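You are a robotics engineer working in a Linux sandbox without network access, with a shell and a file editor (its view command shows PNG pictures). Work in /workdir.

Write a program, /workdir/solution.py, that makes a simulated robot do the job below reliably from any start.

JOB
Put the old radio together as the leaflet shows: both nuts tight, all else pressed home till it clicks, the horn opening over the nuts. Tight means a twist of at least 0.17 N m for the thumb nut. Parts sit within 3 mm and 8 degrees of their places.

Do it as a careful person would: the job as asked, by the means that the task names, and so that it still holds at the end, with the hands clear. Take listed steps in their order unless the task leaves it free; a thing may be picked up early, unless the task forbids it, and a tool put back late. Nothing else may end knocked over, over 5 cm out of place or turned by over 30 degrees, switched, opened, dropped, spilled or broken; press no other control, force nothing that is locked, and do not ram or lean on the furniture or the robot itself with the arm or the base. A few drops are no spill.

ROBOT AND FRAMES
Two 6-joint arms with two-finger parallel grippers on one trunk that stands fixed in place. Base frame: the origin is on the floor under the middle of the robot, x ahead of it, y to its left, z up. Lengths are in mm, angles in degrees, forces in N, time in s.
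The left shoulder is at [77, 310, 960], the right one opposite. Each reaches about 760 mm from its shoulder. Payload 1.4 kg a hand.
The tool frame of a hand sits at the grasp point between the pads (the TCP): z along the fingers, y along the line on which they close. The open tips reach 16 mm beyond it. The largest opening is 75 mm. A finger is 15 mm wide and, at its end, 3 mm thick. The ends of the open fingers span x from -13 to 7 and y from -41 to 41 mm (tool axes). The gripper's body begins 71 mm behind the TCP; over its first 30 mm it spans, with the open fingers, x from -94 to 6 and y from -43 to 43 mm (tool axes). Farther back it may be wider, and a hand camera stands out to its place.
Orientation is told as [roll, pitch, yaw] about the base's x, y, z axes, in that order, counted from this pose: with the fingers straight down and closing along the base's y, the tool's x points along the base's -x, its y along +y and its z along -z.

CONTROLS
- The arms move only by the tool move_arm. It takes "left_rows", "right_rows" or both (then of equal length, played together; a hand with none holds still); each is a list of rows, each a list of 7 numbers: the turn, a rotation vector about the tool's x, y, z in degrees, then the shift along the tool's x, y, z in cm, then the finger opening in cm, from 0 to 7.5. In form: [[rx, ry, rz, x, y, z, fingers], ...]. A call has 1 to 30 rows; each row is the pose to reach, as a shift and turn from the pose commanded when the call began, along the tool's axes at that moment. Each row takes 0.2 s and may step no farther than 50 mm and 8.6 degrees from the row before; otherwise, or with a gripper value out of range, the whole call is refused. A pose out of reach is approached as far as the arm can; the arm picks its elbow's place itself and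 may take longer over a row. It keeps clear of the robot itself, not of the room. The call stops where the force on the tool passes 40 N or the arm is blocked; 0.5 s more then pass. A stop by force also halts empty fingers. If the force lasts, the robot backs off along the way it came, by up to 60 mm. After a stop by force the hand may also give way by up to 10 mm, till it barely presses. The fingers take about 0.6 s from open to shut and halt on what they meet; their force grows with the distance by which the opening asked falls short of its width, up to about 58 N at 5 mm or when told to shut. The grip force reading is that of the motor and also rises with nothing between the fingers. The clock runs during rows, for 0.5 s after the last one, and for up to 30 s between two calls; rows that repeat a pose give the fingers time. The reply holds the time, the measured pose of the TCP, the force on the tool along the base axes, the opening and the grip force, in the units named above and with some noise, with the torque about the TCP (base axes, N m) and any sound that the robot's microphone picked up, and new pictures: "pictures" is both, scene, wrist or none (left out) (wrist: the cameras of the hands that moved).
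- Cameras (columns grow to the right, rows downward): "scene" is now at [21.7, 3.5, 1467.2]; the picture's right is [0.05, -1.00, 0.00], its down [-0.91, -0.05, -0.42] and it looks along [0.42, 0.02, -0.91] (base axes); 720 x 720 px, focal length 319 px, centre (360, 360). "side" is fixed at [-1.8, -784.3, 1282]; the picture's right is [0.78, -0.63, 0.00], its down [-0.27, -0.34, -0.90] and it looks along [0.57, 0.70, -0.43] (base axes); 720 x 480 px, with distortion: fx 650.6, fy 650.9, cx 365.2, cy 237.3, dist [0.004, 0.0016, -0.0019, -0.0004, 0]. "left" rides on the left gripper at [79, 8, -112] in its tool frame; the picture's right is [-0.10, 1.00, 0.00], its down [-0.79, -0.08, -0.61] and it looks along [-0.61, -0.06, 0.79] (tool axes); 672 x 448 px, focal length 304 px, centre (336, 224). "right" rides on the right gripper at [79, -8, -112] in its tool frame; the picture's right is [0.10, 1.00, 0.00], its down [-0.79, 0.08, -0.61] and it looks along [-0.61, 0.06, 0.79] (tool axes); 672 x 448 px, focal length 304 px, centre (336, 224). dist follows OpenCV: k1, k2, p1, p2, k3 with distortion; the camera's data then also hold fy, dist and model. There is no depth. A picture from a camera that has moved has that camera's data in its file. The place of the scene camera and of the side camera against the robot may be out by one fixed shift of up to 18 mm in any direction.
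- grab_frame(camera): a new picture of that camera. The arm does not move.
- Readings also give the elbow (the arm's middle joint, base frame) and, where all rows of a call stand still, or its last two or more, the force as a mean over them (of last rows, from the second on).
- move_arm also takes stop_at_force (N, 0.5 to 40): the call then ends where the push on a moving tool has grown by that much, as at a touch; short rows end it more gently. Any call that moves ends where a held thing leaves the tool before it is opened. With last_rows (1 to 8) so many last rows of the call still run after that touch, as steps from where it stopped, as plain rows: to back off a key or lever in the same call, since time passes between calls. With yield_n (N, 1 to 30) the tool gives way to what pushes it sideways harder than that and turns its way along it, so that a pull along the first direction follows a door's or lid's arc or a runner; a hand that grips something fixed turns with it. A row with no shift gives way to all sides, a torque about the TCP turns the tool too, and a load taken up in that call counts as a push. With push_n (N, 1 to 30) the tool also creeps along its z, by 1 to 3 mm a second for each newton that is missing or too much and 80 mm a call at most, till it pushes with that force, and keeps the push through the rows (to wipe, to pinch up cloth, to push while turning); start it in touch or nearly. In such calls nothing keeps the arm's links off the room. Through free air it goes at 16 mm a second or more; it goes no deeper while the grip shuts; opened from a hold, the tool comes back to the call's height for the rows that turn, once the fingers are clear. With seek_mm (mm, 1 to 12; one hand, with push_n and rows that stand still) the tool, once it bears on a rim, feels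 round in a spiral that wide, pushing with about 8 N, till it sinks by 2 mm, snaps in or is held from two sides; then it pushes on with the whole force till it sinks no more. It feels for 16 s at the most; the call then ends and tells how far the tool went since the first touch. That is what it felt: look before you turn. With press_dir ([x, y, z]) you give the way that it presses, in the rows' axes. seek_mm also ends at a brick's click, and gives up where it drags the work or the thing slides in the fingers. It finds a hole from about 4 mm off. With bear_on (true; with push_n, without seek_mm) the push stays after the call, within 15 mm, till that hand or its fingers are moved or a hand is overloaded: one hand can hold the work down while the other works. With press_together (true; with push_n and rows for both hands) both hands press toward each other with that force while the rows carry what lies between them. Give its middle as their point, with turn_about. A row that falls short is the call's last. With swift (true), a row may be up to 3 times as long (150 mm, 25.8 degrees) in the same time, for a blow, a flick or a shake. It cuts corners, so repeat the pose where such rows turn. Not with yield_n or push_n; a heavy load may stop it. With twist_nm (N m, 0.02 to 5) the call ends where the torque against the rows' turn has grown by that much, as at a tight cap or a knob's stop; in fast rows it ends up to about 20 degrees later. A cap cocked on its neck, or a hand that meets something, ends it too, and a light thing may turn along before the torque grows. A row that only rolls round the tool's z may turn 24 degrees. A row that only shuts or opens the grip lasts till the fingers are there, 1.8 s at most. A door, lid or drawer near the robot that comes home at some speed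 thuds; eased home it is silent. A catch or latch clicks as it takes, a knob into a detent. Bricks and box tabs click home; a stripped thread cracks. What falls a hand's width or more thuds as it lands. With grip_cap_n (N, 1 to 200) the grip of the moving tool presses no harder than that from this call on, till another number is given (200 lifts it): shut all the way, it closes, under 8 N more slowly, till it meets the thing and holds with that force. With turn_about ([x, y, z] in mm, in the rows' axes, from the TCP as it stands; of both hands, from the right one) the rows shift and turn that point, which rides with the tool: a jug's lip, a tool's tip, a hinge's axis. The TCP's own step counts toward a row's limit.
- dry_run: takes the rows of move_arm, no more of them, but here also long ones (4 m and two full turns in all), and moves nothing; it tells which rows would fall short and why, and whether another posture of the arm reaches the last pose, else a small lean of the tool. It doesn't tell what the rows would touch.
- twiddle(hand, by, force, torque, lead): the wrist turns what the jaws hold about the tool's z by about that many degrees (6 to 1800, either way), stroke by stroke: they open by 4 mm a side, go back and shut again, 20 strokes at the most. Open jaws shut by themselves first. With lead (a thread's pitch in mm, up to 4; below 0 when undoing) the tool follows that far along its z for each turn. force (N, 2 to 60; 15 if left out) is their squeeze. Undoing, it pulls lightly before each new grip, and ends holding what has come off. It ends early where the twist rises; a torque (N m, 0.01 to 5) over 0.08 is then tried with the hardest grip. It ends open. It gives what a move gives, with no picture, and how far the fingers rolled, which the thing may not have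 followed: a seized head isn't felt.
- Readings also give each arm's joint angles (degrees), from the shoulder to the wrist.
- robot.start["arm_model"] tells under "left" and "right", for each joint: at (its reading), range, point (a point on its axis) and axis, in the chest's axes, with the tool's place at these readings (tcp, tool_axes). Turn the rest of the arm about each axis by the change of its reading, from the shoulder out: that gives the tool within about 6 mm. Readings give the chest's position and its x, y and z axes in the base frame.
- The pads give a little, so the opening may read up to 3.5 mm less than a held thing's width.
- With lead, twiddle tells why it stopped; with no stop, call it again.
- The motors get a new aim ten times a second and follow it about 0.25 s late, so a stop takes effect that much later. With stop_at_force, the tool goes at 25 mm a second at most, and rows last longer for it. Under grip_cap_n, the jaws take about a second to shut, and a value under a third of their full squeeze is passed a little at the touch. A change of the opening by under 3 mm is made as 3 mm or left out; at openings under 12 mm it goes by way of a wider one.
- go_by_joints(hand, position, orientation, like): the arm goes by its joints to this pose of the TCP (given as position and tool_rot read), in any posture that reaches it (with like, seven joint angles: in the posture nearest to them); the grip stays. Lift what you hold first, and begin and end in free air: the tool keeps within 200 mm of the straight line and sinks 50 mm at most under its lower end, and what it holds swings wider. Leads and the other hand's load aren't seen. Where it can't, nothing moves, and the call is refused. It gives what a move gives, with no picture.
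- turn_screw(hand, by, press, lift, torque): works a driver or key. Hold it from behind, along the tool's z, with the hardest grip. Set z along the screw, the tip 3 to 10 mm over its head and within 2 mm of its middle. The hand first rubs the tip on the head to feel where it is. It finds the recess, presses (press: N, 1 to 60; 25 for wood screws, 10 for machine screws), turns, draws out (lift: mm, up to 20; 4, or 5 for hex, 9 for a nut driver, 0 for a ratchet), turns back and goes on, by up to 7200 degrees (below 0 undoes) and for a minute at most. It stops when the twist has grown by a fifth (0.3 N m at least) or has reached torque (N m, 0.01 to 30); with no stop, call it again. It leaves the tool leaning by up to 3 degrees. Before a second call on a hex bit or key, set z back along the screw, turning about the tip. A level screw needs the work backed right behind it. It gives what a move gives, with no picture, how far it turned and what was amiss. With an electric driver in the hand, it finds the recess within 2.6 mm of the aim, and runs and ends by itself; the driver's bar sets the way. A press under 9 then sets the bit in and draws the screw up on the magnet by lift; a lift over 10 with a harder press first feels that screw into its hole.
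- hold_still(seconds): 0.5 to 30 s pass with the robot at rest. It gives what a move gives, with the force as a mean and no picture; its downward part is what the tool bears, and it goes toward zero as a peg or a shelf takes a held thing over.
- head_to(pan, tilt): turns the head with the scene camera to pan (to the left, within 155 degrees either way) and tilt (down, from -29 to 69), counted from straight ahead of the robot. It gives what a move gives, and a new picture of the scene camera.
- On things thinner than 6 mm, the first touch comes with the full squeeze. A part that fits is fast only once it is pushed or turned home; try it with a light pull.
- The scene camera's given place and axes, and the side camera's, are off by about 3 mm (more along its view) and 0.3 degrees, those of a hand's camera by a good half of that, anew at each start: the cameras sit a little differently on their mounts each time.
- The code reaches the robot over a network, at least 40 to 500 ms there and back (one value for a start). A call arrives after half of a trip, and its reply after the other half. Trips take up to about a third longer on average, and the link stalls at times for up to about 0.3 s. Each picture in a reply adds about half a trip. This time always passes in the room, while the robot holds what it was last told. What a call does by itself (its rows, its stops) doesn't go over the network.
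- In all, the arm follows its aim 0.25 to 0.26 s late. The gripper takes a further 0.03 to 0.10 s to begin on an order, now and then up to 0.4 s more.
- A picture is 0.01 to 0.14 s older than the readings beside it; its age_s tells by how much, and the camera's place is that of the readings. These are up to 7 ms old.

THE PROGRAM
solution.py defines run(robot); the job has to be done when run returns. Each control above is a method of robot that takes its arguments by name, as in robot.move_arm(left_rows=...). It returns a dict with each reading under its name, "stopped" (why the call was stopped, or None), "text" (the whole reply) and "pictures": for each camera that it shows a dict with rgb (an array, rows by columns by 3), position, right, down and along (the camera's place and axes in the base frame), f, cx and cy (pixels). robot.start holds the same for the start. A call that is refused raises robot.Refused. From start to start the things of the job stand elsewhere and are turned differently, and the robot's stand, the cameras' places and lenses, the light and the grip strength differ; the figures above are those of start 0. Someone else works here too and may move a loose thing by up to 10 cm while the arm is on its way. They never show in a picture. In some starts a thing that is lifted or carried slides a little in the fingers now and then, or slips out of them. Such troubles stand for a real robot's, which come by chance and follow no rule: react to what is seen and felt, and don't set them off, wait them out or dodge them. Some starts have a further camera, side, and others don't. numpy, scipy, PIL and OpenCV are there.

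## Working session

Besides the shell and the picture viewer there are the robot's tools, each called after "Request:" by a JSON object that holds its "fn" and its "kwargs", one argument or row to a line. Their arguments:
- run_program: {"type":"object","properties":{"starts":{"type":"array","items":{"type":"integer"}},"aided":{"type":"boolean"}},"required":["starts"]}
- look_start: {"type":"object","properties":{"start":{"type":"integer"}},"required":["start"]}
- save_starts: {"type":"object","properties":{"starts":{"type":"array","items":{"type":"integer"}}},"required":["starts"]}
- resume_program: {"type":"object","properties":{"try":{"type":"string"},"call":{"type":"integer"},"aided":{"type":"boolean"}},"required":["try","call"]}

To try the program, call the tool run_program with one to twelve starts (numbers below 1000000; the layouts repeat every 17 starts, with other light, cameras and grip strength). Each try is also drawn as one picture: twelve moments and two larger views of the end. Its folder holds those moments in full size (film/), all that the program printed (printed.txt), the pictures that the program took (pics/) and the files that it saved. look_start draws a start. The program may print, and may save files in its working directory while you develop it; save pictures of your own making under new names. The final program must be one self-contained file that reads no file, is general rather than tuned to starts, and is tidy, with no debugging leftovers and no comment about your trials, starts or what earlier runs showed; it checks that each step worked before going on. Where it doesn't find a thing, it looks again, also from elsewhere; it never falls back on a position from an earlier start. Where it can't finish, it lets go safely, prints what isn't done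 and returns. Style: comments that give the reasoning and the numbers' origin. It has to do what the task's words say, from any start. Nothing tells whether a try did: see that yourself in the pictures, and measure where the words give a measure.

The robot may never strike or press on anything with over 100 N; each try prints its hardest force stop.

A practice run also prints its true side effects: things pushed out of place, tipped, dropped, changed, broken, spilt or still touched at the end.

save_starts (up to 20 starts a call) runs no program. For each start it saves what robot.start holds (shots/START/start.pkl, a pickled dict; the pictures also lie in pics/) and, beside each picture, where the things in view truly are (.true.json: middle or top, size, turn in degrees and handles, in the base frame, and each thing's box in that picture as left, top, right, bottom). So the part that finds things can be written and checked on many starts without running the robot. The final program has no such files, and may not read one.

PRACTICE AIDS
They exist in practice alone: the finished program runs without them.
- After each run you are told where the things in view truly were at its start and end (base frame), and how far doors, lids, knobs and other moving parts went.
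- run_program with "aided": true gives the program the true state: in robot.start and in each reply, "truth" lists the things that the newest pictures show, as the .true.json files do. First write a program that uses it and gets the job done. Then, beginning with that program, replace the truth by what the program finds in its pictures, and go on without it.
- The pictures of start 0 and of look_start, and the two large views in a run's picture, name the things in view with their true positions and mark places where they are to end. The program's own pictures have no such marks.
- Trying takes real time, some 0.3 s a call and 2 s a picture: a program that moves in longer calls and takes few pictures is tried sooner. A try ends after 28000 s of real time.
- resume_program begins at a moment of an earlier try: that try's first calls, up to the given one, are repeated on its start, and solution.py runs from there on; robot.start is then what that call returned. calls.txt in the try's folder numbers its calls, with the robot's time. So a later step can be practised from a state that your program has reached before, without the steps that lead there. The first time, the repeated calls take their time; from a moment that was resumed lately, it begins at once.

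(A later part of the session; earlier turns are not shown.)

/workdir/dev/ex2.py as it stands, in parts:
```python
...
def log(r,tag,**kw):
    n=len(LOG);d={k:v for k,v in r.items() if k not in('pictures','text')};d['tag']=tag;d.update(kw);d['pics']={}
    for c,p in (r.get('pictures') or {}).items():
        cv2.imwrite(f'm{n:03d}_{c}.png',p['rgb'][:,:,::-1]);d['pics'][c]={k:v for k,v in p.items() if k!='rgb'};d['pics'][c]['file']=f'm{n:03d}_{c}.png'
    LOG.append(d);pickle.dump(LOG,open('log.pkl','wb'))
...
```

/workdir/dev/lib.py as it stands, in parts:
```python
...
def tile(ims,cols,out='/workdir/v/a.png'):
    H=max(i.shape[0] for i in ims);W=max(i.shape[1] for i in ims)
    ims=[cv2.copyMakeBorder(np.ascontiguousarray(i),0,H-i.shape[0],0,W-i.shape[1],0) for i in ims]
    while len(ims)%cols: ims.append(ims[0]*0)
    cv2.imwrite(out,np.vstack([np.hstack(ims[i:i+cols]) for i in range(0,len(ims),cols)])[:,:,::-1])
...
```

```bash
cd /workdir; cat src/d_arm.py src/e_bench.py
```

```text
# ---------------------------------------------------------------------------------------------
# The arms. Joints: swing, shoulder, elbow, wrist pitch, wrist yaw, roll. The lengths and
# ranges are those of robot.start["arm_model"].
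# ---------------------------------------------------------------------------------------------

UPPER_ARM, FOREARM, WRIST, HAND = 264.0, np.array([245.0, 0, 60]), 74.0, np.array([44, 0, 166.3])
FINGERS_DOWN = np.diag([-1.0, 1, -1, 1])
STRETCHED = np.degrees(np.arctan2(FOREARM[2], FOREARM[0]))
# Besides the ranges: the elbow grows sluggish within 12 degrees of straight, and near a wrist
# yaw of 90 the pitch and the roll fall into one line.
JOINTS_LOW = np.array([-100, -86, STRETCHED + 12, -88, -78, -118])
JOINTS_HIGH = np.array([100, 116, 170, 88, 78, 118])
# How far each joint's friction lets the command stand off before it follows, in degrees.
JOINT_PLAY = np.array([0.03, 0.18, 0.2, 0.22, 0.28, 0.22])


class Setback(Exception):
    """A step went wrong in a way that another try may mend."""


def about(axis, degrees):
    """turn() for one of the three axes, quick on large stacks."""
    i, j = (axis + 1) % 3, (axis + 2) % 3
    T = np.zeros(np.shape(degrees) + (4, 4))
    T[..., axis, axis] = T[..., 3, 3] = 1
    T[..., i, i] = T[..., j, j] = np.cos(np.radians(degrees))
    T[..., j, i] = np.sin(np.radians(degrees))
    T[..., i, j] = -T[..., j, i]
    return T


def finger_section(z):
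    """A finger is a wedge: its extent along the tool's x, and its thickness, at this z."""
    return -1 - 0.85 * (16 - z), 7.0, np.interp(z, [-49, -18, 16], [25, 6, 3])


def hand_balls():
    """Balls that fill the shut hand and its camera: x, y, z in the tool's frame, the radius,
    and the share of the opening by which each moves along y."""
    balls = []
    for z in (14.5, 11, 7, 2, -4, -11, -18, -27, -38, -50, -62):
        back, front, thick = finger_section(z)
        r = thick / 2
        for x in spaced(back + r, front - r, max(4, (16 - z) / 3)):
            balls += [(x, side * r, z, r, side / 2) for side in (-1, 1)]
    balls += [(x, y, -83, 19, 0) for x, y in grid((-76, -54, -32, -10), (-25, 0, 25))]
    balls += [(x, y, z, 9, 0) for x, y, z in grid((-87, 1), (-36, 36), (-72, -94))]
    balls += [(-44, 0, -120, 38, 0), (-44, 0, -166, 50, 0), (10, 0, -130, 14, 0),
              (35, 0, -128, 14, 0), (60, 0, -125, 16, 0), (85, 0, -120, 29, 0)]
    return np.array(balls, float)


HAND_BALLS = hand_balls()


def hand_hulls(gap):
    """Convex pieces, in the tool's frame, of what the hand hides from its own camera."""
    def section(z, side):
        back, front, thick = finger_section(z)
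        return grid((back, front), side * (gap / 2 + np.array([0, thick])), [z])

    return [grid((-94, 8), (-45, 45), (-66, -110))] + [
        np.vstack([section(z, side) for z in zs])
        for side in (-1, 1) for zs in ((16, -18), (-18, -49, -71))]


class Arm:
    """One arm. Joint angles are as the motors read them; tool poses are the calibrated ones."""

    def __init__(self, robot, name):
        self.robot, self.name, self.side = robot, name, 1 if name == "left" else -1
        self.base = np.array([60, 300 * self.side, 960.0])
        self.parked = np.array([55 * self.side, 0, 90, 80, 0, 0.0])
        # lead: how far the command is thought to stand from the joints.
        self.reply, self.gap, self.lead = robot.start, 75.0, np.zeros(6)
        # Where the camera is meant to sit, from the task's figures.
        s = self.side
        axes = np.array([[-0.098 * s, 0.9952, 0], [-0.7868, -0.0773 * s, -0.6124],
                         [-0.6094, -0.0603 * s, 0.7906]]).T
        self.mount = pose(Rotation.from_matrix(axes).as_matrix(), (79, 7.7 * s, -112.3))
        # Calibrated: joint offsets (6), the base's shift, the camera's shift and its turn.
        self.errors = np.zeros(15)
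        # The table's colour in this camera; the thing in the hand, and its pose in the tool.
        self.wood = self.held = self.grip = None

    def links(self, q, errors=None):
        """The frames of the elbow, the wrist's pitch joint and the tool."""
        errors = self.errors if errors is None else errors
        q = np.moveaxis(q + errors[:6], -1, 0)
        elbow = (shift(self.base + errors[6:9]) @ about(2, q[0]) @ shift(20 * X) @ about(1, q[1])
                 @ shift(UPPER_ARM * Z) @ about(1, q[2] - 90))
        wrist = elbow @ shift(FOREARM) @ about(1, q[3] - 90)
        return elbow, wrist, (wrist @ shift(-WRIST * Z) @ about(0, q[4]) @ FINGERS_DOWN
                              @ about(2, q[5]) @ shift(HAND))

    def tool(self, q=None, errors=None):
        return self.links(self.q if q is None else q, errors)[2]

    def camera(self, q, errors=None):
        errors = self.errors if errors is None else errors
        return self.tool(q, errors) @ shift(errors[9:12]) @ self.mount @ turn(errors[12:])

    def joints(self, T, errors=None):
        """The joint angles for tool poses; the elbow comes out near 0 for those out of reach."""
        errors = self.errors if errors is None else errors
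        centre, x, z = carry(T, -HAND) - self.base - errors[6:9], T[..., :3, 0], T[..., :3, 2]
        swung = np.arctan2(centre[..., 1], centre[..., 0])
        out = np.stack([np.cos(swung), np.sin(swung), 0 * swung], -1)
        left = np.cross(Z, out)
        yaw = (z * left).sum(-1)
        along = unit(z - left * yaw[..., None])
        ahead = (along * out).sum(-1)
        r, h = (centre * out).sum(-1) - 20 - WRIST * ahead, centre[..., 2] - WRIST * along[..., 2]
        fore = np.linalg.norm(FOREARM)
        cos = (r * r + h * h - UPPER_ARM ** 2 - fore ** 2) / (2 * UPPER_ARM * fore)
        bend = np.arccos(np.clip(cos, -1, 1))
        shoulder = np.arctan2(r, h) - np.arctan2(fore * np.sin(bend), UPPER_ARM + fore * np.cos(bend))
        elbow = bend + np.radians(STRETCHED)
        pitch = np.arctan2(-along[..., 2], ahead) - shoulder - elbow + np.pi / 2
        x0 = np.cross(left, along)
        roll = np.arctan2((x * np.cross(z, x0)).sum(-1), (x * x0).sum(-1))
        return np.degrees(np.stack([swung, shoulder, elbow * (cos < 1), pitch,
                                    np.arcsin(np.clip(yaw, -1, 1)), roll], -1)) - errors[:6]

    def slack(self, q):
        """Degrees left to the nearest end of a range, as the joint reads and as it stands."""
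        off = self.errors[:6]
        return np.minimum(q + np.minimum(off, 0) - JOINTS_LOW,
                          JOINTS_HIGH - q - np.maximum(off, 0)).min(-1)

    def balls(self, q, gap, loaded=False):
        """Centres and radii of balls round hand, wrist, forearm and, if loaded, the held part."""
        elbow, wrist, tool = self.links(q)
        hand = HAND_BALLS[:, :3] + np.multiply.outer(gap, np.outer(HAND_BALLS[:, 4], Y))
        groups = [(carry(tool, hand), HAND_BALLS[:, 3]), (carry(wrist, [(0, 0, 0)]), [55]),
                  (carry(elbow, [(110, 0, 60), (175, 0, 60)]), [48, 48])]
        if loaded:
            points = carry(self.grip, self.held.kind.shape.sparse)
            groups.append((carry(tool, points), np.ones(len(points))))
        return np.concatenate([g[0] for g in groups], -2), np.concatenate([g[1] for g in groups])

    @property
    def q(self):
        """The joints' readings, by way of the tool's pose, which is given more finely."""
        rot = Rotation.from_euler("xyz", self.reply[self.name + "_tool_rot"], degrees=True)
        read = pose(rot.as_matrix(), self.reply[self.name + "_position"]) @ FINGERS_DOWN
        return self.joints(read, np.zeros(15))

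    @property
    def opening(self):
        return self.reply[self.name + "_finger_gap"]

    def send(self, moves, **options):
        """Plays poses given relative to the commanded one. Tells whether the call ran through."""
        rows = np.c_[turn_of(moves), moves[:, :3, 3] / 10, np.full(len(moves), self.gap / 10)]
        self.reply = self.robot.move_arm(**{self.name + "_rows": rows.tolist()}, **options)
        return not self.reply["stopped"]

    def stay(self, rows, **options):
        return self.send(np.tile(np.eye(4), (rows, 1, 1)), **options)

    def follow(self, path, **options):
        """Goes through these joint angles, a row each, leading every joint by its play."""
        for first in range(0, len(path), 30):
            q, lead, commands = self.q, self.lead, []
            for before, aim in zip([q, *path[first:]], path[first:first + 30]):
                lead = np.clip(lead + 6 * (aim - before), -JOINT_PLAY, JOINT_PLAY)
                commands.append(aim + lead)
            read = self.tool(np.array([q + self.lead] + commands), np.zeros(15))
            done = self.send(inv(read[0]) @ read[1:], **options)
            # What the play does not explain is taken as a standing error, which the next call
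            # then makes up for.
            self.lead = np.clip(commands[-1] - self.q, -JOINT_PLAY, JOINT_PLAY) * done
            if not done:
                return False
        return True

    def travel(self, path, speed=1.0, **options):
        """Follows a closely sampled path, easing in and out, at a share of the top speed."""
        tools = self.tool(path)
        # A row may take 50 mm and 8.6 degrees; some room is left for the lead.
        effort = np.max([np.linalg.norm(np.diff(tools[:, :3, 3], axis=0), axis=1) / 44,
                         np.linalg.norm(turn_of(inv(tools[:-1]) @ tools[1:]), axis=1) / 7.2,
                         np.abs(np.diff(path, axis=0)).max(1) / 8], 0) / speed
        done = np.r_[0, np.cumsum(effort + 1e-9)]
        steps = np.r_[0.5, np.ones(max(0, int(np.ceil(done[-1] - 1.3)))), 0.6, 0.2, 0]
        marks = np.cumsum(steps) / steps.sum() * done[-1]
        return self.follow(np.array([np.interp(marks, done, c) for c in path.T]).T, **options)

    def straight(self, T, speed=0.3, **options):
        path = np.vstack([self.q, self.joints(line(self.tool(), T, 4, 2))])
        # The soft ends of the ranges lie some degrees inside the real ones.
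        if self.slack(path[1:]).min() < min(-3, self.slack(path[0]) - 1):
            raise Setback("the way is out of reach")
        return self.travel(path, speed, **options)

    def settle(self, T, within=0.4, point=(0, 0, 0)):
        """Closes in on a pose nearby till the tool's `point` is within so many mm of its aim."""
        for _ in range(4):
            now = self.tool()
            if (np.linalg.norm(carry(now, point) - carry(T, point)) < within
                    and np.linalg.norm(turn_of(inv(now) @ T)) < 0.5 + within / 2):
                break
            aim = self.joints(T)
            if self.slack(aim) < -4 or np.abs(aim - self.q).max() > 3:
                self.straight(T)
            else:
                self.follow(np.array([aim, aim]))

    def fingers(self, gap, **options):
        self.gap = float(np.clip(gap, 0, 75))
        self.stay(3, **options)

    def picture(self):
        self.reply = self.robot.grab_frame(camera=self.name)
        return self.reply["pictures"][self.name]


# ---------------------------------------------------------------------------------------------
# What is known of the table and all on it, and how the cameras keep that up to date.
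# ---------------------------------------------------------------------------------------------

class Thing:
    """T: its pose while it lies loose and is not lost. place: its pose in the cabinet."""

    def __init__(self, kind):
        self.kind, self.T, self.place = kind, None, None


def levelled(T):
    return swing(T[:3, 2], Z, T[:3, 3]) @ T


class Bench:
    def __init__(self):
        self.things = [Thing(kind) for kind in PARTS + [HOLDER]]
        self.cabinet = self.table = self.wall = self.rim = None
        self.head_error = pose()

    def standing(self, skip=None):
        """The shape and pose of all that stands or lies about."""
        found = [(CABINET, self.cabinet)]
        for thing in self.things:
            T = thing.T if thing.place is None else self.cabinet @ thing.place
            if thing is not skip and T is not None:
                found.append((thing.kind.shape, T))
        return found

    def clearance(self, centres, radii, skip=None, table_grace=0):
        """The least room, up to 30 mm, that each set of balls has."""
        points = centres.reshape(-1, 3)
        radii = np.broadcast_to(radii, centres.shape[:-1]).ravel()
        x, z = points[:, 0], points[:, 2] - self.table
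        # The leaflet leans back by 16 degrees; the robot's own stand ends at about x = 130.
        near = np.minimum.reduce([z + table_grace, 0.96 * (self.wall + 0.28 * z - x),
                                  np.maximum(x - 140, points[:, 2] - 1050)]) - radii
        low = np.flatnonzero(z - radii < 280)
        points, radii = points[low], radii[low]
        for shape, T in self.standing(skip):
            ends = carry(T, grid(*zip(shape.low, shape.high)))
            close = np.arange(len(low))
            for k in (1, 0, 2):
                off = np.abs(points[close, k] - ends[:, k].mean()) - np.ptp(ends[:, k]) / 2
                close = close[off < radii[close] + 30]
            if len(close):
                room = shape.quick_distance(carry(inv(T), points[close])) - radii[close]
                near[low[close]] = np.minimum(near[low[close]], room)
        return np.minimum(near.reshape(centres.shape[:-1]).min(-1), 30)

    def inland(self, points):
        """How far the points lie inside the table's rim."""
        return -(points[..., :2] @ self.rim[:, :2].T + self.rim[:, 2]).max(-1)

    def bare_table(self, eye):
        """Points of the table that nothing should hide from `eye`."""
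        points = grid(range(200, int(self.wall), 12), range(-700, 700, 12), [self.table])
        points = points[self.inland(points) > 15]
        rising = (eye - points) / np.maximum(eye[2] - points[:, 2:], 1)
        rays = points[:, None] + np.array([5, 30, 60])[:, None] * rising[:, None]
        return points[self.clearance(rays, 0, table_grace=99) > 10]

    # ----- The head camera sees the whole table, to some 3 mm.

    def first_sight(self, picture):
        """Finds the cabinet, and from it the table. Tells whether that worked."""
        view = View(picture)
        ahead = np.array([520, 0, 800])
        view.read_colours(grid(range(330, 650, 15), range(-450, 450, 15), [740]))
        T, slide = view.match(CABINET, shift(ahead) @ turn(Z, np.arange(0, 360, 6)), 260, 8)[:2]
        T = view.slid(CABINET, T, slide, "level")
        T, slide = view.match(CABINET, T @ turn(Z, grid((0, 180), range(-4, 5, 2)).sum(1)), 15, 2.5)[:2]
        T = view.slid(CABINET, T, slide, "level")
        T, found, _ = view.fit(CABINET, T, T, (0.3, 0.3, 2, 10, 10, 20), [2] * 4 + [1] * 5)
        if found < 0.6:
            return False
        # The cabinet stands level, which takes the tilt out of the camera's given pose.
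        self.cabinet, self.head_error = levelled(T), levelled(T) @ inv(T)
        self.table = self.cabinet[2, 3] - PANEL_HEIGHT
        # The leaflets stand behind the cabinet, so 40 mm behind it all is out of bounds.
        self.wall = self.cabinet[0, 3] + CABINET.high[0] + 40
        view.T = self.head_error @ view.T
        points = grid(range(100, 1000, 5), range(-1000, 1000, 5), [self.table])
        wood = view.at(view.evidence[WOOD], view.project(points)[0]).reshape(180, -1) > -0.5
        patches = ndimage.label(ndimage.binary_opening(wood, iterations=2))[0].ravel()
        largest = np.argmax(np.bincount(patches)[1:]) + 1
        self.rim = ConvexHull(points[patches == largest, :2]).equations
        return True

    def survey(self, picture):
        """Finds the cabinet and all loose things anew."""
        view = View(picture)
        view.T = self.head_error @ view.T
        view.read_colours(self.bare_table(view.eye))
        T, slide = view.match(CABINET, self.cabinet @ turn(Z, np.arange(-24, 25, 3)), 130, 4)[:2]
        T = view.slid(CABINET, T, slide, "level")
        T, found, _ = view.fit(CABINET, T, T, (0.01, 0.01, 2, 5, 5, 0.01), [2, 2, 1.5, 1, 1])
        if found > 0.45:
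            self.cabinet = T
        # A dropped part may lie on the panel, so only what is not plain panel is left out.
        view.hide(CABINET, carry(self.cabinet, CABINET.points[CABINET.colours != PANEL]), 2)
        for thing in self.things:
            if thing.place is not None:
                view.hide(thing.kind.shape, carry(self.cabinet @ thing.place, thing.kind.shape.points), 3)
        pixels = np.stack(np.meshgrid(*map(np.arange, view.free.shape[::-1])), -1)
        below = view.on_level(pixels, self.table + 15)
        wanted = (self.inland(below) > -10) & (below[..., 0] < self.wall)
        on_panel = carry(inv(self.cabinet), view.on_level(pixels, self.cabinet[2, 3]))
        on_panel = (np.abs(on_panel[..., :2]) < (84, 174)).all(-1)
        view.evidence[[BLACK, CHROME]] *= ~on_panel | (view.tone[..., 2] > -0.3)
        levels = np.where(on_panel, self.cabinet[2, 3], np.where(wanted, self.table, np.nan))
        # Large things of a plain colour first: a nut would fit into the brass of any of them.
        order = [HORN, GREEN_COIL, BLUE_COIL, RED_VALVE, GOLD_VALVE, BROWN_KNOB, CREAM_KNOB, LINK,
                 NUT, SILVER_VALVE, HOLDER]
        for thing in sorted(self.things, key=lambda thing: order.index(thing.kind)):
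            if thing.place is None:
                thing.T = self.search(view, thing.kind, levels, thing.T)
                if thing.T is not None:
                    view.hide(thing.kind.shape, carry(thing.T, thing.kind.shape.points), 0)

    def search(self, view, kind, levels, last):
        """The pose of the best match for a kind of thing in the head camera's view, or None."""
        shape = kind.shape
        if last is not None:
            _, slide, _, share = view.match(shape, [last], 6)
            if share > 0.62:
                return last if np.abs(slide).max() < 2 else view.slid(shape, last, slide, "level")
        signs = np.maximum(view.evidence[kind.colour], 0) * view.free * np.isfinite(levels)
        signs = cv2.GaussianBlur(signs, (0, 0), 3)
        peaks = np.argwhere((signs == ndimage.maximum_filter(signs, 17)) & (signs > 0.1))
        peaks = peaks[np.argsort(-signs[tuple(peaks.T)])]
        mark = shape.points[shape.colours == kind.colour].mean(0)
        best = (None, None, 0, 0)
        for v, u in [peak for peak in peaks if np.isfinite(levels[tuple(peak)])][:6]:
            poses = kind.lying(levels[v, u] * Z, 15)
            marks = carry(poses, mark)
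            poses = shift([view.on_level((u, v), p[2]) - p for p in marks]) @ poses
            best = max(best, view.match(shape, poses, 35), key=lambda match: match[2])
        if best[0] is None:
            return None
        T = view.slid(shape, *best[:2], "level")
        T, slide, _, share = view.match(shape, self.turned(kind, T, range(-9, 10, 3)), 5)
        return view.slid(shape, T, slide, "level") if share > 0.4 else None

    @staticmethod
    def turned(kind, T, degrees):
        if kind.round and abs(T[2, 2]) > 0.99:
            return T[None]
        return turn(Z, np.array(degrees), carry(T, kind.shape.middle)) @ T

    # ----- The hand cameras see to some tenths of a mm.

    def look(self, arm):
        view = View(arm.picture(), arm.camera(arm.q))
        for hull in hand_hulls(arm.opening):
            view.hide_hull(carry(arm.tool(), hull), 3)
        if arm.held:
            shape = arm.held.kind.shape
            view.hide(shape, carry(arm.tool() @ arm.grip, shape.points), 4)
        arm.wood = view.read_colours(self.bare_table(view.eye), arm.wood)
        return view
```

```bash
cd /workdir; cat dev/lib.py dev/t6.py dev/t7.py; cat solution.py
```

```text
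import sys,glob,pickle,time,os
sys.path.insert(0,'/workdir/dev')
for _f in sorted(glob.glob('/workdir/src/[a-y]_*.py')): exec(compile(open(_f).read(),_f,'exec'))
np.set_printoptions(precision=2,suppress=True,linewidth=170)
def loadlog(d):
    L=pickle.load(open(d+'/log.pkl','rb'))
    for e in L:
        for c,p in e['pics'].items(): p['path']=d+'/'+p['file']
    return L
def withrgb(p): return dict(p,rgb=cv2.imread(p['path'])[:,:,::-1].copy())
def tile(ims,cols,out='/workdir/v/a.png'):
    H=max(i.shape[0] for i in ims);W=max(i.shape[1] for i in ims)
    ims=[cv2.copyMakeBorder(np.ascontiguousarray(i),0,H-i.shape[0],0,W-i.shape[1],0) for i in ims]
    while len(ims)%cols: ims.append(ims[0]*0)
    cv2.imwrite(out,np.vstack([np.hstack(ims[i:i+cols]) for i in range(0,len(ims),cols)])[:,:,::-1])
def overlay(view,items,pad=12,size=(400,300),flip=False,rgb=None):
    im=np.clip(view.rgb,0,255).astype(np.uint8) if rgb is None else rgb
    im=im.copy();im[view.free==0]=im[view.free==0]*.75+(0,0,30)
    U=[view.project(carry(T,s.edges(carry(inv(T),view.eye))[0]))[0] for s,T in items];uv=np.vstack(U)
    lo=np.clip(uv.min(0)-pad,0,np.array(im.shape[1::-1])-20).astype(int);hi=np.maximum(uv.max(0)+pad,lo+20).astype(int);im=im[lo[1]:hi[1],lo[0]:hi[0]]
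    k=min(size[0]/im.shape[1],size[1]/im.shape[0]);im=cv2.resize(im,None,fx=k,fy=k,interpolation=cv2.INTER_CUBIC)
    for a in np.round((uv-lo+.5)*k-.5).astype(int):
        if 0<=a[0]<im.shape[1] and 0<=a[1]<im.shape[0]: im[a[1]:a[1]+1+(k>3),a[0]:a[0]+1+(k>3)]=(0,255,255)
    return im[::-1,::-1] if flip else im
def scenes():
    for d in sorted(glob.glob('/workdir/runs/00[467]_*')):
        L=loadlog(d)
        if len(L)>3: yield d,withrgb(L[3]['pics']['scene']),L[0]['truth']
KINDS=PARTS+[HOLDER]
def truth_poses(truth):
    """cabinet pose and the part poses (in the order of KINDS) from a full truth list"""
    c=truth[0];cab=shift(np.array(c['centre'])+[0,0,25])@turn(Z,c['yaw']+90);out=[]
    assert len(truth)==14
    for k,t in zip(KINDS,truth[1:]):
        n=t['name'];y=t['yaw'];tilt=t['tilt']
        R={'brass link':turn(Z,y),'radio valve':turn(Z,y+90)@turn(X,-tilt),'tuning coil':turn(Z,y)@turn(Y,tilt),'speaker horn':turn(Z,y-90)@turn(Y,tilt),'coil holder':turn(Z,y+90)}.get(n,pose())
        out.append(shift(t['centre'])@R@shift(-k.shape.middle))
    return cab,out
exec(open('/workdir/dev/lib.py').read())
ims=[]
NAME={'link':'brass link','thumb nut':'thumb nut','horn':'speaker horn','coil holder':'coil holder'}
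def tname(k): return NAME.get(k.name) or {'knob':'radio knob','valve':'radio valve','coil':'tuning coil'}[k.name.split()[1]]
out={}
for d,p,truth in scenes():
    t0=time.time();b=Bench();ok=b.first_sight(p);t1=time.time();b.survey(p);t2=time.time()
    off=b.cabinet[:3,3]-truth[0]['centre']-[0,0,25];s=''
    for th in b.things:
        if th.T is None: s+=' NONE:'+th.kind.name;continue
        c=carry(th.T,th.kind.shape.middle)-off;e=min((c-t['centre'] for t in truth if t['name']==tname(th.kind)),key=np.linalg.norm)
        if np.linalg.norm(e)>4.5: s+=' %s%s'%(th.kind.name,e.round())
    before=[t.T for t in b.things];b.survey(p);t3=time.time()
    print(d[-8:],ok,'%.1f %.1f %.1f'%(t1-t0,t2-t1,t3-t2),s)
    v=View(p);v.T=b.head_error@v.T
    ims.append(overlay(v,b.standing(),size=(800,330),rgb=p['rgb']))
    out[d]=(b.cabinet,b.table,b.wall,b.rim,before)
pickle.dump(out,open('dev/benches.pkl','wb'))
tile(ims[:8],2);tile(ims[8:],2,'v/b.png')
exec(open('/workdir/dev/lib.py').read())
ims=[];S={c:[] for c in range(12)}
def collect(v,shape,T,tag,er=1):
    px,col=v.cover(shape,T,1);ok=v.at(v.free,px)>0;px,col=px[ok],col[ok]
    for c in set(col):
        m=np.zeros(v.free.shape,np.uint8);m[px[col==c,1],px[col==c,0]]=1
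        m=cv2.morphologyEx(m,cv2.MORPH_CLOSE,np.ones((3,3)));m=cv2.erode(m,cv2.getStructuringElement(cv2.MORPH_CROSS,(3,3)),iterations=er)
        S[c].append((tag,v.tone[m>0]))
for d,p,truth in scenes():
    b=Bench();b.first_sight(p);cab,Ts=truth_poses(truth);v=View(p);D=cab@inv(b.cabinet);v.T=D@b.head_error@v.T
    b.cabinet=cab;b.table=740;b.rim[:,2]-=b.rim[:,:2]@D[:2,3]
    for th,T in zip(b.things,Ts): th.T=T
    P=b.bare_table(v.eye);v.read_colours(P);S[WOOD].append(('scene table',v.at(v.tone,v.project(P)[0])))
    collect(v,CABINET,cab,'scene cab')
    for k,T in zip(KINDS,Ts):
        if d[-2:] in('18','28','31') and 'valve' in k.name or k is HORN and T[2,2]>.9: continue
        T=v.fit(k.shape,T,shift(carry(T,k.shape.middle)),(.1,.1,1,1.5,1.5,.1),(1,1,1))[0];collect(v,k.shape,T,'scene '+k.name)
    #ims.append(overlay(v,b.standing(),size=(800,330),rgb=p['rgb']))

class R: start=None
for o in pickle.load(open('dev/cab2.pkl','rb'))[::2]:
    if o['sup']<.78: continue
    cab,Ts=truth_poses(loadlog(o['d'])[0]['truth']);v=View(withrgb(o['e']['pics'][o['h']]),cab@o['cam']);v.free=o['free']
    b.cabinet=cab;b.rim=ConvexHull(grid((300,900),(-550,600))).equations;b.wall=660
    for th,T in zip(b.things,Ts): th.T=T
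    P=b.bare_table(v.eye);px,dep=v.project(P);px=px[(dep>20)&(v.at(v.free,px)>0)]
    if len(px)<60: continue
    v.read_colours(P);S[WOOD].append(('hand table',v.at(v.tone,px)));collect(v,CABINET,cab,'hand cab')
    for k,T in zip(KINDS,Ts):
        px,dep=v.project(carry(T,k.shape.sparse))
        if dep.min()<50 or (v.at(v.free,px)>0).mean()<.9: continue
        T,f,_=v.fit(k.shape,T,shift(carry(T,k.shape.middle)),(.1,.1,1,1.5,1.5,.5),(2,1.5,1,1))
        if f>.5: collect(v,k.shape,T,'hand '+k.name);ims.append(overlay(v,[(k.shape,T)],size=(130,100),flip=True))
tile(ims[::max(1,len(ims)//72)][:72],12)

pickle.dump(S,open('dev/colours.pkl','wb'))
names='WOOD, BRASS, BLACK, CHROME, RED, GREEN, BLUE, BROWN, CREAM, WHITE, PANEL, PINE'.split(', ')
for c in S:
    for tag in sorted(set(t for t,_ in S[c])):
        L=[x for t,x in S[c] if t==tag and len(x)]
        if L and tag[0]=='h': x=np.vstack(L);print(names[c],tag,len(x),np.median(x,0),x.std(0),'between',np.std([np.median(l,0) for l in L],0))
import numpy as np, cv2, pickle, time
from scipy.spatial.transform import Rotation as Ro
np.set_printoptions(precision=1,suppress=True,linewidth=160)
DOWN=np.diag([-1.,1,-1])
def rv(v): return Ro.from_rotvec(np.radians(np.asarray(v,float))).as_matrix()
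def vr(R): return np.degrees(Ro.from_matrix(R).as_rotvec())
def from_rpy(a): return Ro.from_euler('xyz',a,degrees=True).as_matrix()@DOWN
def to_rpy(R): return Ro.from_matrix(R@DOWN).as_euler('xyz',degrees=True)
def unit(v): v=np.asarray(v,float); return v/np.linalg.norm(v)
SIDE={'left':1,'right':-1}
FORE=np.hypot(245,60); FA=np.degrees(np.arctan2(60,245))
def ik(hand,p,R):
    s=SIDE[hand]
    W=p-R@np.array([44,0,166.3])-np.array([60,300*s,960])
    az=np.arctan2(W[1],W[0]); r=np.array([np.cos(az),np.sin(az),0]); n=np.array([-r[1],r[0],0])
    z=R[:,2]; u=z-n*(z@n); u=u/np.linalg.norm(u)
    j6=np.degrees(np.arcsin(z@n))
    hp=np.degrees(np.arctan2(-u[2],u@r))
    a=np.array([W@r-20,W[2]])-74*np.array([u@r,u[2]])
    d=np.linalg.norm(a)
    c=(d*d-264**2-FORE**2)/(2*264*FORE)
    if abs(c)>1: return None,d
    bend=np.degrees(np.arccos(c))
    j2=np.degrees(np.arctan2(a[0],a[1])-np.arctan2(FORE*np.sin(np.radians(bend)),264+FORE*c))
    j4=bend+FA
    j5=hp-j2-(j4-90)
    ax6=np.cross(u,n)
    x0=-ax6; y0=np.cross(z,x0)
    x0=x0 if True else x0
    j7=np.degrees(np.arctan2(R[:,0]@y0,R[:,0]@x0))
    return np.array([np.degrees(az),j2,j4,j5,j6,j7]),d
CAMP={'left':np.array([79,8,-112.]),'right':np.array([79,-8,-112.])}
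LO=np.array([-100,-80,16,-86,-80,-114]);HI=np.array([100,115,170,86,80,114])
def Rx(a): return rv([a,0,0])
def Ry(a): return rv([0,a,0])
def Rz(a): return rv([0,0,a])
def fk(hand,q):
    R=Rz(q[0]);p=np.array([60,300*SIDE[hand],960.])+R@[20,0,0]
    R=R@Ry(q[1]);p=p+R@[0,0,264]
    R=R@Ry(q[2]-90);p=p+R@[245,0,60]
    R=R@Ry(q[3]-90);p=p+R@[0,0,-74]
    R=R@Rx(q[4])@DOWN@Rz(q[5])
    return p+R@[44,0,166.3],R
def readq(r,hand):
    a=r[hand+'_joint angles'];s=SIDE[hand]
    return np.array([-s*a[0],a[1],a[3],a[4],s*(a[5]-90),-s*a[6]])
LOG=[]
def log(r,tag,**kw):
    n=len(LOG);d={k:v for k,v in r.items() if k not in('pictures','text')};d['tag']=tag;d.update(kw);d['pics']={}
    for c,p in (r.get('pictures') or {}).items():
        cv2.imwrite(f'm{n:03d}_{c}.png',p['rgb'][:,:,::-1]);d['pics'][c]={k:v for k,v in p.items() if k!='rgb'};d['pics'][c]['file']=f'm{n:03d}_{c}.png'
    LOG.append(d);pickle.dump(LOG,open('log.pkl','wb'))
class Arm:
    def __init__(s,robot,hand):
        s.r=robot;s.h=hand;s.last=robot.start
        s.cp,s.cR=s.pose(); s.gap=75
    def pose(s):
        return np.array(s.last[s.h+'_position'],float),from_rpy(s.last[s.h+'_tool_rot'])
    def goq(s,q,gap=None,hold=1,tag='',**kw):
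        if gap is not None: s.gap=gap
        q0=ik(s.h,s.cp,s.cR)[0]
        for n in range(1,30):
            P=[fk(s.h,q0+(q-q0)*k/n) for k in range(n+1)]
            if all(np.linalg.norm(a[0]-b[0])<45 and np.linalg.norm(vr(a[1].T@b[1]))<8.3 for a,b in zip(P,P[1:])): break
        rows=[list(vr(s.cR.T@R))+list(s.cR.T@(p-s.cp)/10)+[s.gap/10] for p,R in P[1:]+[P[-1]]*hold]
        s.last=s.r.move_arm(**{s.h+'_rows':rows},**kw)
        s.cp,s.cR=P[-1]
        log(s.last,tag,hand=s.h,qc=q,q0=q0)
        if s.last['stopped']: print('STOP',s.last['stopped'])
        return s.last
    def go(s,p,R,**kw): return s.goq(ik(s.h,np.array(p,float),R)[0],**kw)
def sample_views(hand,rng,cab,n):
    out=[]
    while len(out)<n:
        R=Rz(rng.uniform(-110,110))@Ry(-rng.uniform(-30,50))@Rx(rng.uniform(-25,25))@DOWN
        d=R@np.array([-np.sin(np.radians(22)),0,np.cos(np.radians(22))])
        if d[2]>-0.45: continue
        tgt=np.array([cab[0],cab[1]+rng.uniform(-80,80),800])
        c=tgt-d*rng.uniform(220,360);p=c-R@CAMP[hand]
        q=ik(hand,p,R)[0]
        if q is None or (q<LO).any() or (q>HI).any() or p[2]<890 or c[2]<930 or p[0]>cab[0]+20 or p[0]<250: continue
        if (p-R@[60,0,90])[2]<930 or (p-R@[44,0,166])[0]>cab[0]+10: continue
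        out.append(q)
    o=[out.pop(0)]
    while out: o.append(out.pop(int(np.argmin([np.abs(a-o[-1]).max() for a in out]))))
    return o

def run(robot):
    log(robot.start,'start')
    A={h:Arm(robot,h) for h in SIDE}
    for h in A: A[h].goq(np.array([55*SIDE[h],0,90,80,0,0.]))
    log(robot.head_to(pan=0,tilt=56),'head')
```

```bash
cd /workdir; ls pics v shots/0 runs/004_start10 | head -80
```

```text
pics:

runs/004_start10:
calls.txt
film
film.png
log.pkl
m000_left.png
m000_right.png
m000_scene.png
m000_side.png
m003_scene.png
m005_left.png
m006_left.png
m009_left.png
m009_scene.png
m010_left.png
m011_left.png
m012_left.png
m014_left.png
m016_left.png
m017_left.png
m017_scene.png
m018_left.png
m019_left.png
m020_left.png
m021_left.png
m021_scene.png
m022_left.png
m023_left.png
m025_left.png
m027_left.png
m028_left.png
m029_left.png
m029_scene.png
m030_left.png
m031_left.png
m032_left.png
m033_left.png
m033_scene.png
m034_left.png
m036_left.png
m038_left.png
m039_left.png
m040_left.png
m041_left.png
m041_scene.png
m042_left.png
m046_right.png
m047_right.png
m050_right.png
m050_scene.png
m051_right.png
m052_right.png
m053_right.png
m055_right.png
m057_right.png
m058_right.png
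m058_scene.png
m059_right.png
m060_right.png
m061_right.png
m062_right.png
m062_scene.png
m063_right.png
m064_right.png
m066_right.png
m068_right.png
m069_right.png
m070_right.png
m070_scene.png
m071_right.png
m072_right.png
m073_right.png
m074_right.png
m074_scene.png
m075_right.png
m077_right.png
m079_right.png
m080_right.png
```

View /workdir/start0/pics/000_scene.png

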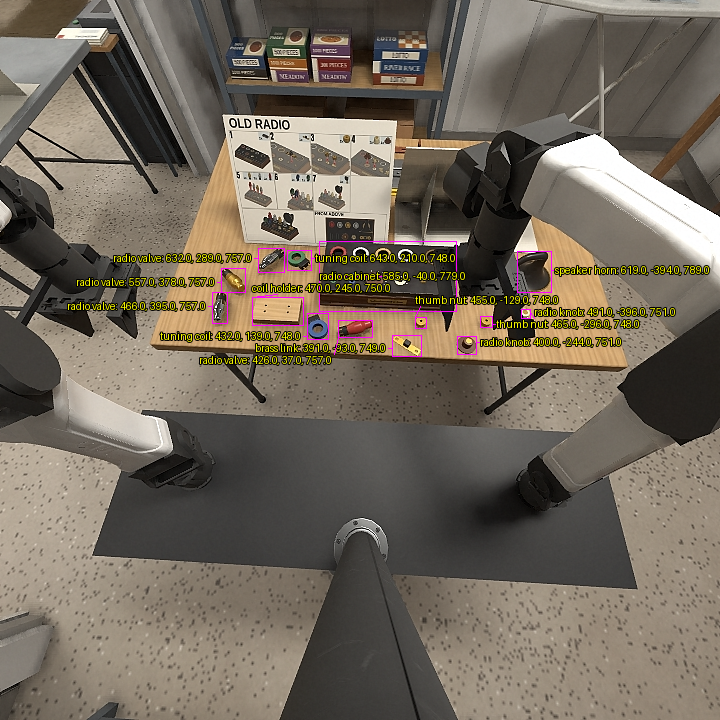

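View /workdir/start0/pics/000_side.png

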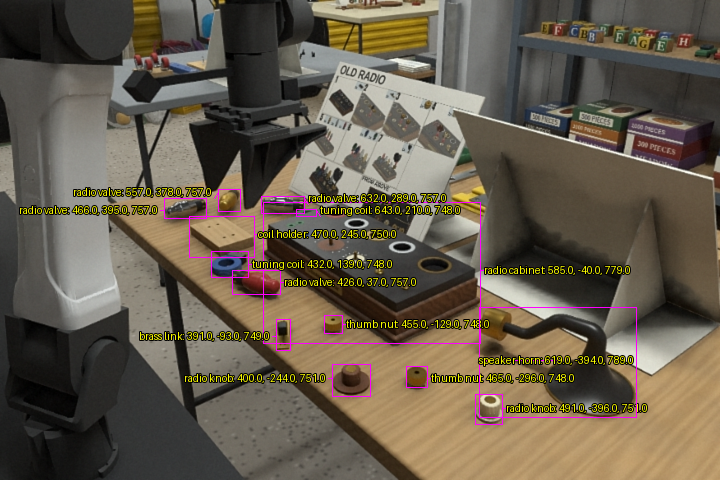

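```bash
cd /workdir; cat > dev/t8.py <<'EOF'
import pickle,numpy as np
np.set_printoptions(precision=2,suppress=True,linewidth=170)
S=pickle.load(open('dev/colours.pkl','rb'))
names='WOOD, BRASS, BLACK, CHROME, RED, GREEN, BLUE, BROWN, CREAM, WHITE, PANEL, PINE'.split(', ')
rng=np.random.default_rng(0)
def em(x,K):
    best=None
    for rep in range(4):
        mu=x[rng.choice(len(x),K)];sd=np.tile(x.std(0),(K,1));w=np.ones(K)/K
        for it in range(60):
            d=(((x[:,None]-mu)/sd)**2).sum(2);p=w*(1+d/5)**-4/sd.prod(1);ll=np.log(p.sum(1)).mean();r=p/p.sum(1,keepdims=True);u=8/(5+d)
            w=r.mean(0);mu=((r*u)[:,:,None]*x[:,None]).sum(0)/(r*u).sum(0)[:,None];sd=np.sqrt(((r*u)[:,:,None]*(x[:,None]-mu)**2).sum(0)/r.sum(0)[:,None])+.002
        if best is None or ll>best[0]: best=(ll,w,mu,sd)
    return best
for c in S:
    tags=sorted(set(t for t,x in S[c] if len(x)))
    X=[]
    for tag in tags:
        L=np.vstack([x[rng.choice(len(x),min(len(x),200))] for t,x in S[c] if t==tag and len(x)])
        X.append(L[rng.choice(len(L),1000 if 'cab' not in tag or c in(9,10) else 200)])
    X=np.vstack(X)
    print(names[c],tags)
    for K in (1,2,3):
        ll,w,mu,sd=em(X,K);print('  K',K,'%.2f'%ll,' | '.join('%.2f %s %s'%(a,b,d) for a,b,d in zip(w,mu,sd)))
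EOF
python dev/t8.py
```

```text
WOOD ['hand table', 'scene table']
  K 1 8.65 1.00 [ 0.    0.   -0.03] [0.01 0.02 0.08]
  K 2 8.92 0.94 [ 0.    0.   -0.03] [0.01 0.02 0.07] | 0.06 [-0.02 -0.06 -0.65] [0.08 0.12 0.42]
  K 3 9.08 0.04 [-0.08 -0.15 -0.79] [0.08 0.11 0.56] | 0.83 [ 0.    0.   -0.02] [0.01 0.02 0.05] | 0.13 [ 0.02  0.01 -0.25] [0.01 0.02 0.15]
BRASS ['hand blue coil', 'hand brown knob', 'hand cab', 'hand cream knob', 'hand gold valve', 'hand green coil', 'hand horn', 'hand link', 'hand thumb nut', 'scene blue coil', 'scene brown knob', 'scene cab', 'scene cream knob', 'scene gold valve', 'scene green coil', 'scene horn', 'scene link', 'scene thumb nut']
  K 1 3.40 1.00 [ 0.01  0.28 -0.27] [0.07 0.18 0.28]
  K 2 3.79 0.83 [-0.01  0.24 -0.21] [0.05 0.15 0.24] | 0.17 [ 0.16  0.62 -0.78] [0.07 0.17 0.14]
  K 3 4.07 0.17 [ 0.16  0.62 -0.78] [0.07 0.17 0.14] | 0.35 [-0.06  0.15  0.02] [0.05 0.14 0.21] | 0.48 [ 0.02  0.31 -0.33] [0.03 0.13 0.17]
BLACK ['hand blue coil', 'hand gold valve', 'hand green coil', 'hand horn', 'hand link', 'hand red valve', 'hand silver valve', 'hand thumb nut', 'scene blue coil', 'scene gold valve', 'scene green coil', 'scene horn', 'scene link', 'scene red valve', 'scene silver valve']
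  K 1 2.70 1.00 [-0.06 -0.09 -0.95] [0.1  0.19 0.39]
  K 2 3.17 0.61 [ 0.01  0.04 -1.08] [0.08 0.17 0.44] | 0.39 [-0.14 -0.25 -0.82] [0.05 0.06 0.27]
  K 3 3.49 0.48 [-0.01 -0.01 -1.  ] [0.05 0.1  0.43] | 0.39 [-0.15 -0.25 -0.82] [0.05 0.06 0.27] | 0.13 [ 0.18  0.47 -1.51] [0.09 0.28 0.33]
CHROME ['hand silver valve', 'scene silver valve']
  K 1 3.83 1.00 [-0.11 -0.18 -0.45] [0.08 0.12 0.31]
  K 2 5.04 0.55 [-0.17 -0.27 -0.36] [0.03 0.04 0.36] | 0.45 [-0.02 -0.04 -0.55] [0.04 0.08 0.2 ]
  K 3 5.26 0.30 [ 0.   -0.   -0.54] [0.03 0.06 0.16] | 0.51 [-0.18 -0.28 -0.36] [0.02 0.03 0.36] | 0.19 [-0.08 -0.15 -0.51] [0.03 0.05 0.28]
RED ['hand cab', 'hand red valve', 'scene cab', 'scene red valve']
  K 1 4.05 1.00 [ 0.55 -0.19 -0.4 ] [0.14 0.07 0.21]
  K 2 4.58 0.43 [ 0.6  -0.1  -0.65] [0.16 0.07 0.22] | 0.57 [ 0.52 -0.23 -0.29] [0.11 0.03 0.11]
  K 3 4.76 0.53 [ 0.5  -0.24 -0.28] [0.1  0.03 0.1 ] | 0.21 [ 0.72 -0.18 -0.59] [0.07 0.04 0.14] | 0.26 [ 0.5  -0.05 -0.65] [0.16 0.06 0.27]
GREEN ['hand cab', 'hand green coil', 'scene cab', 'scene green coil']
  K 1 4.38 1.00 [-0.54 -0.01 -0.53] [0.09 0.05 0.26]
  K 2 4.93 0.36 [-0.47  0.04 -1.  ] [0.16 0.09 0.32] | 0.64 [-0.55 -0.02 -0.42] [0.06 0.03 0.11]
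  K 3 5.07 0.26 [-0.53  0.05 -1.1 ] [0.12 0.06 0.27] | 0.08 [-0.19 -0.1  -0.65] [0.08 0.14 0.18] | 0.65 [-0.55 -0.02 -0.43] [0.06 0.03 0.11]
BLUE ['hand blue coil', 'hand cab', 'scene blue coil', 'scene cab']
  K 1 4.34 1.00 [-0.41 -0.65 -0.42] [0.07 0.06 0.26]
  K 2 4.96 0.64 [-0.42 -0.65 -0.32] [0.04 0.04 0.09] | 0.36 [-0.33 -0.59 -0.88] [0.13 0.14 0.35]
  K 3 5.25 0.57 [-0.42 -0.65 -0.3 ] [0.05 0.04 0.06] | 0.28 [-0.42 -0.68 -0.83] [0.06 0.05 0.32] | 0.15 [-0.17 -0.41 -0.68] [0.08 0.11 0.34]
BROWN ['hand brown knob', 'hand cab', 'hand coil holder', 'scene brown knob', 'scene cab', 'scene coil holder']
  K 1 3.70 1.00 [ 0.11  0.06 -0.81] [0.06 0.15 0.31]
  K 2 4.24 0.35 [ 0.18  0.23 -1.27] [0.07 0.15 0.18] | 0.65 [ 0.09  0.01 -0.64] [0.04 0.12 0.18]
  K 3 4.62 0.39 [ 0.17  0.22 -1.25] [0.07 0.15 0.19] | 0.36 [ 0.09 -0.1  -0.55] [0.05 0.06 0.16] | 0.26 [ 0.08  0.11 -0.71] [0.02 0.03 0.12]
CREAM ['hand cab', 'hand cream knob', 'scene cab', 'scene cream knob']
  K 1 4.81 1.00 [-0.1 -0.1 -0.1] [0.05 0.07 0.32]
  K 2 6.05 0.61 [-0.13 -0.14  0.11] [0.03 0.04 0.2 ] | 0.39 [-0.04 -0.01 -0.48] [0.03 0.03 0.14]
  K 3 6.47 0.38 [-0.04 -0.01 -0.49] [0.02 0.03 0.14] | 0.42 [-0.11 -0.13  0.  ] [0.02 0.03 0.18] | 0.21 [-0.17 -0.18  0.33] [0.03 0.03 0.06]
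WHITE ['hand cab', 'scene cab']
  K 1 8.90 1.00 [-0.2  -0.31  0.3 ] [0.01 0.02 0.06]
  K 2 9.25 0.08 [-0.15 -0.23  0.2 ] [0.02 0.01 0.07] | 0.92 [-0.2  -0.31  0.3 ] [0.01 0.02 0.06]
  K 3 9.53 0.44 [-0.19 -0.3   0.28] [0.01 0.02 0.08] | 0.08 [-0.15 -0.23  0.2 ] [0.02 0.01 0.07] | 0.48 [-0.21 -0.32  0.31] [0.01 0.01 0.04]
PANEL ['hand cab', 'scene cab']
  K 1 5.60 1.00 [-0.15 -0.29 -0.84] [0.03 0.04 0.19]
  K 2 6.34 0.84 [-0.15 -0.29 -0.84] [0.02 0.02 0.18] | 0.16 [-0.02 -0.1  -1.05] [0.15 0.15 0.46]
  K 3 6.48 0.20 [-0.17 -0.3  -0.59] [0.02 0.03 0.34] | 0.15 [-0.02 -0.1  -1.05] [0.15 0.15 0.44] | 0.64 [-0.15 -0.3  -0.88] [0.02 0.02 0.1 ]
PINE ['hand coil holder', 'scene coil holder']
  K 1 10.59 1.00 [-0.02 -0.01  0.08] [0.01 0.01 0.04]
  K 2 10.67 0.05 [-0.04 -0.03  0.11] [0.02 0.02 0.02] | 0.95 [-0.02 -0.01  0.08] [0.01 0.01 0.04]
  K 3 10.74 0.05 [-0.04 -0.03  0.11] [0.02 0.02 0.02] | 0.93 [-0.02 -0.01  0.08] [0.01 0.01 0.03] | 0.02 [ 0.02  0.07 -0.24] [0.02 0.05 0.13]
```

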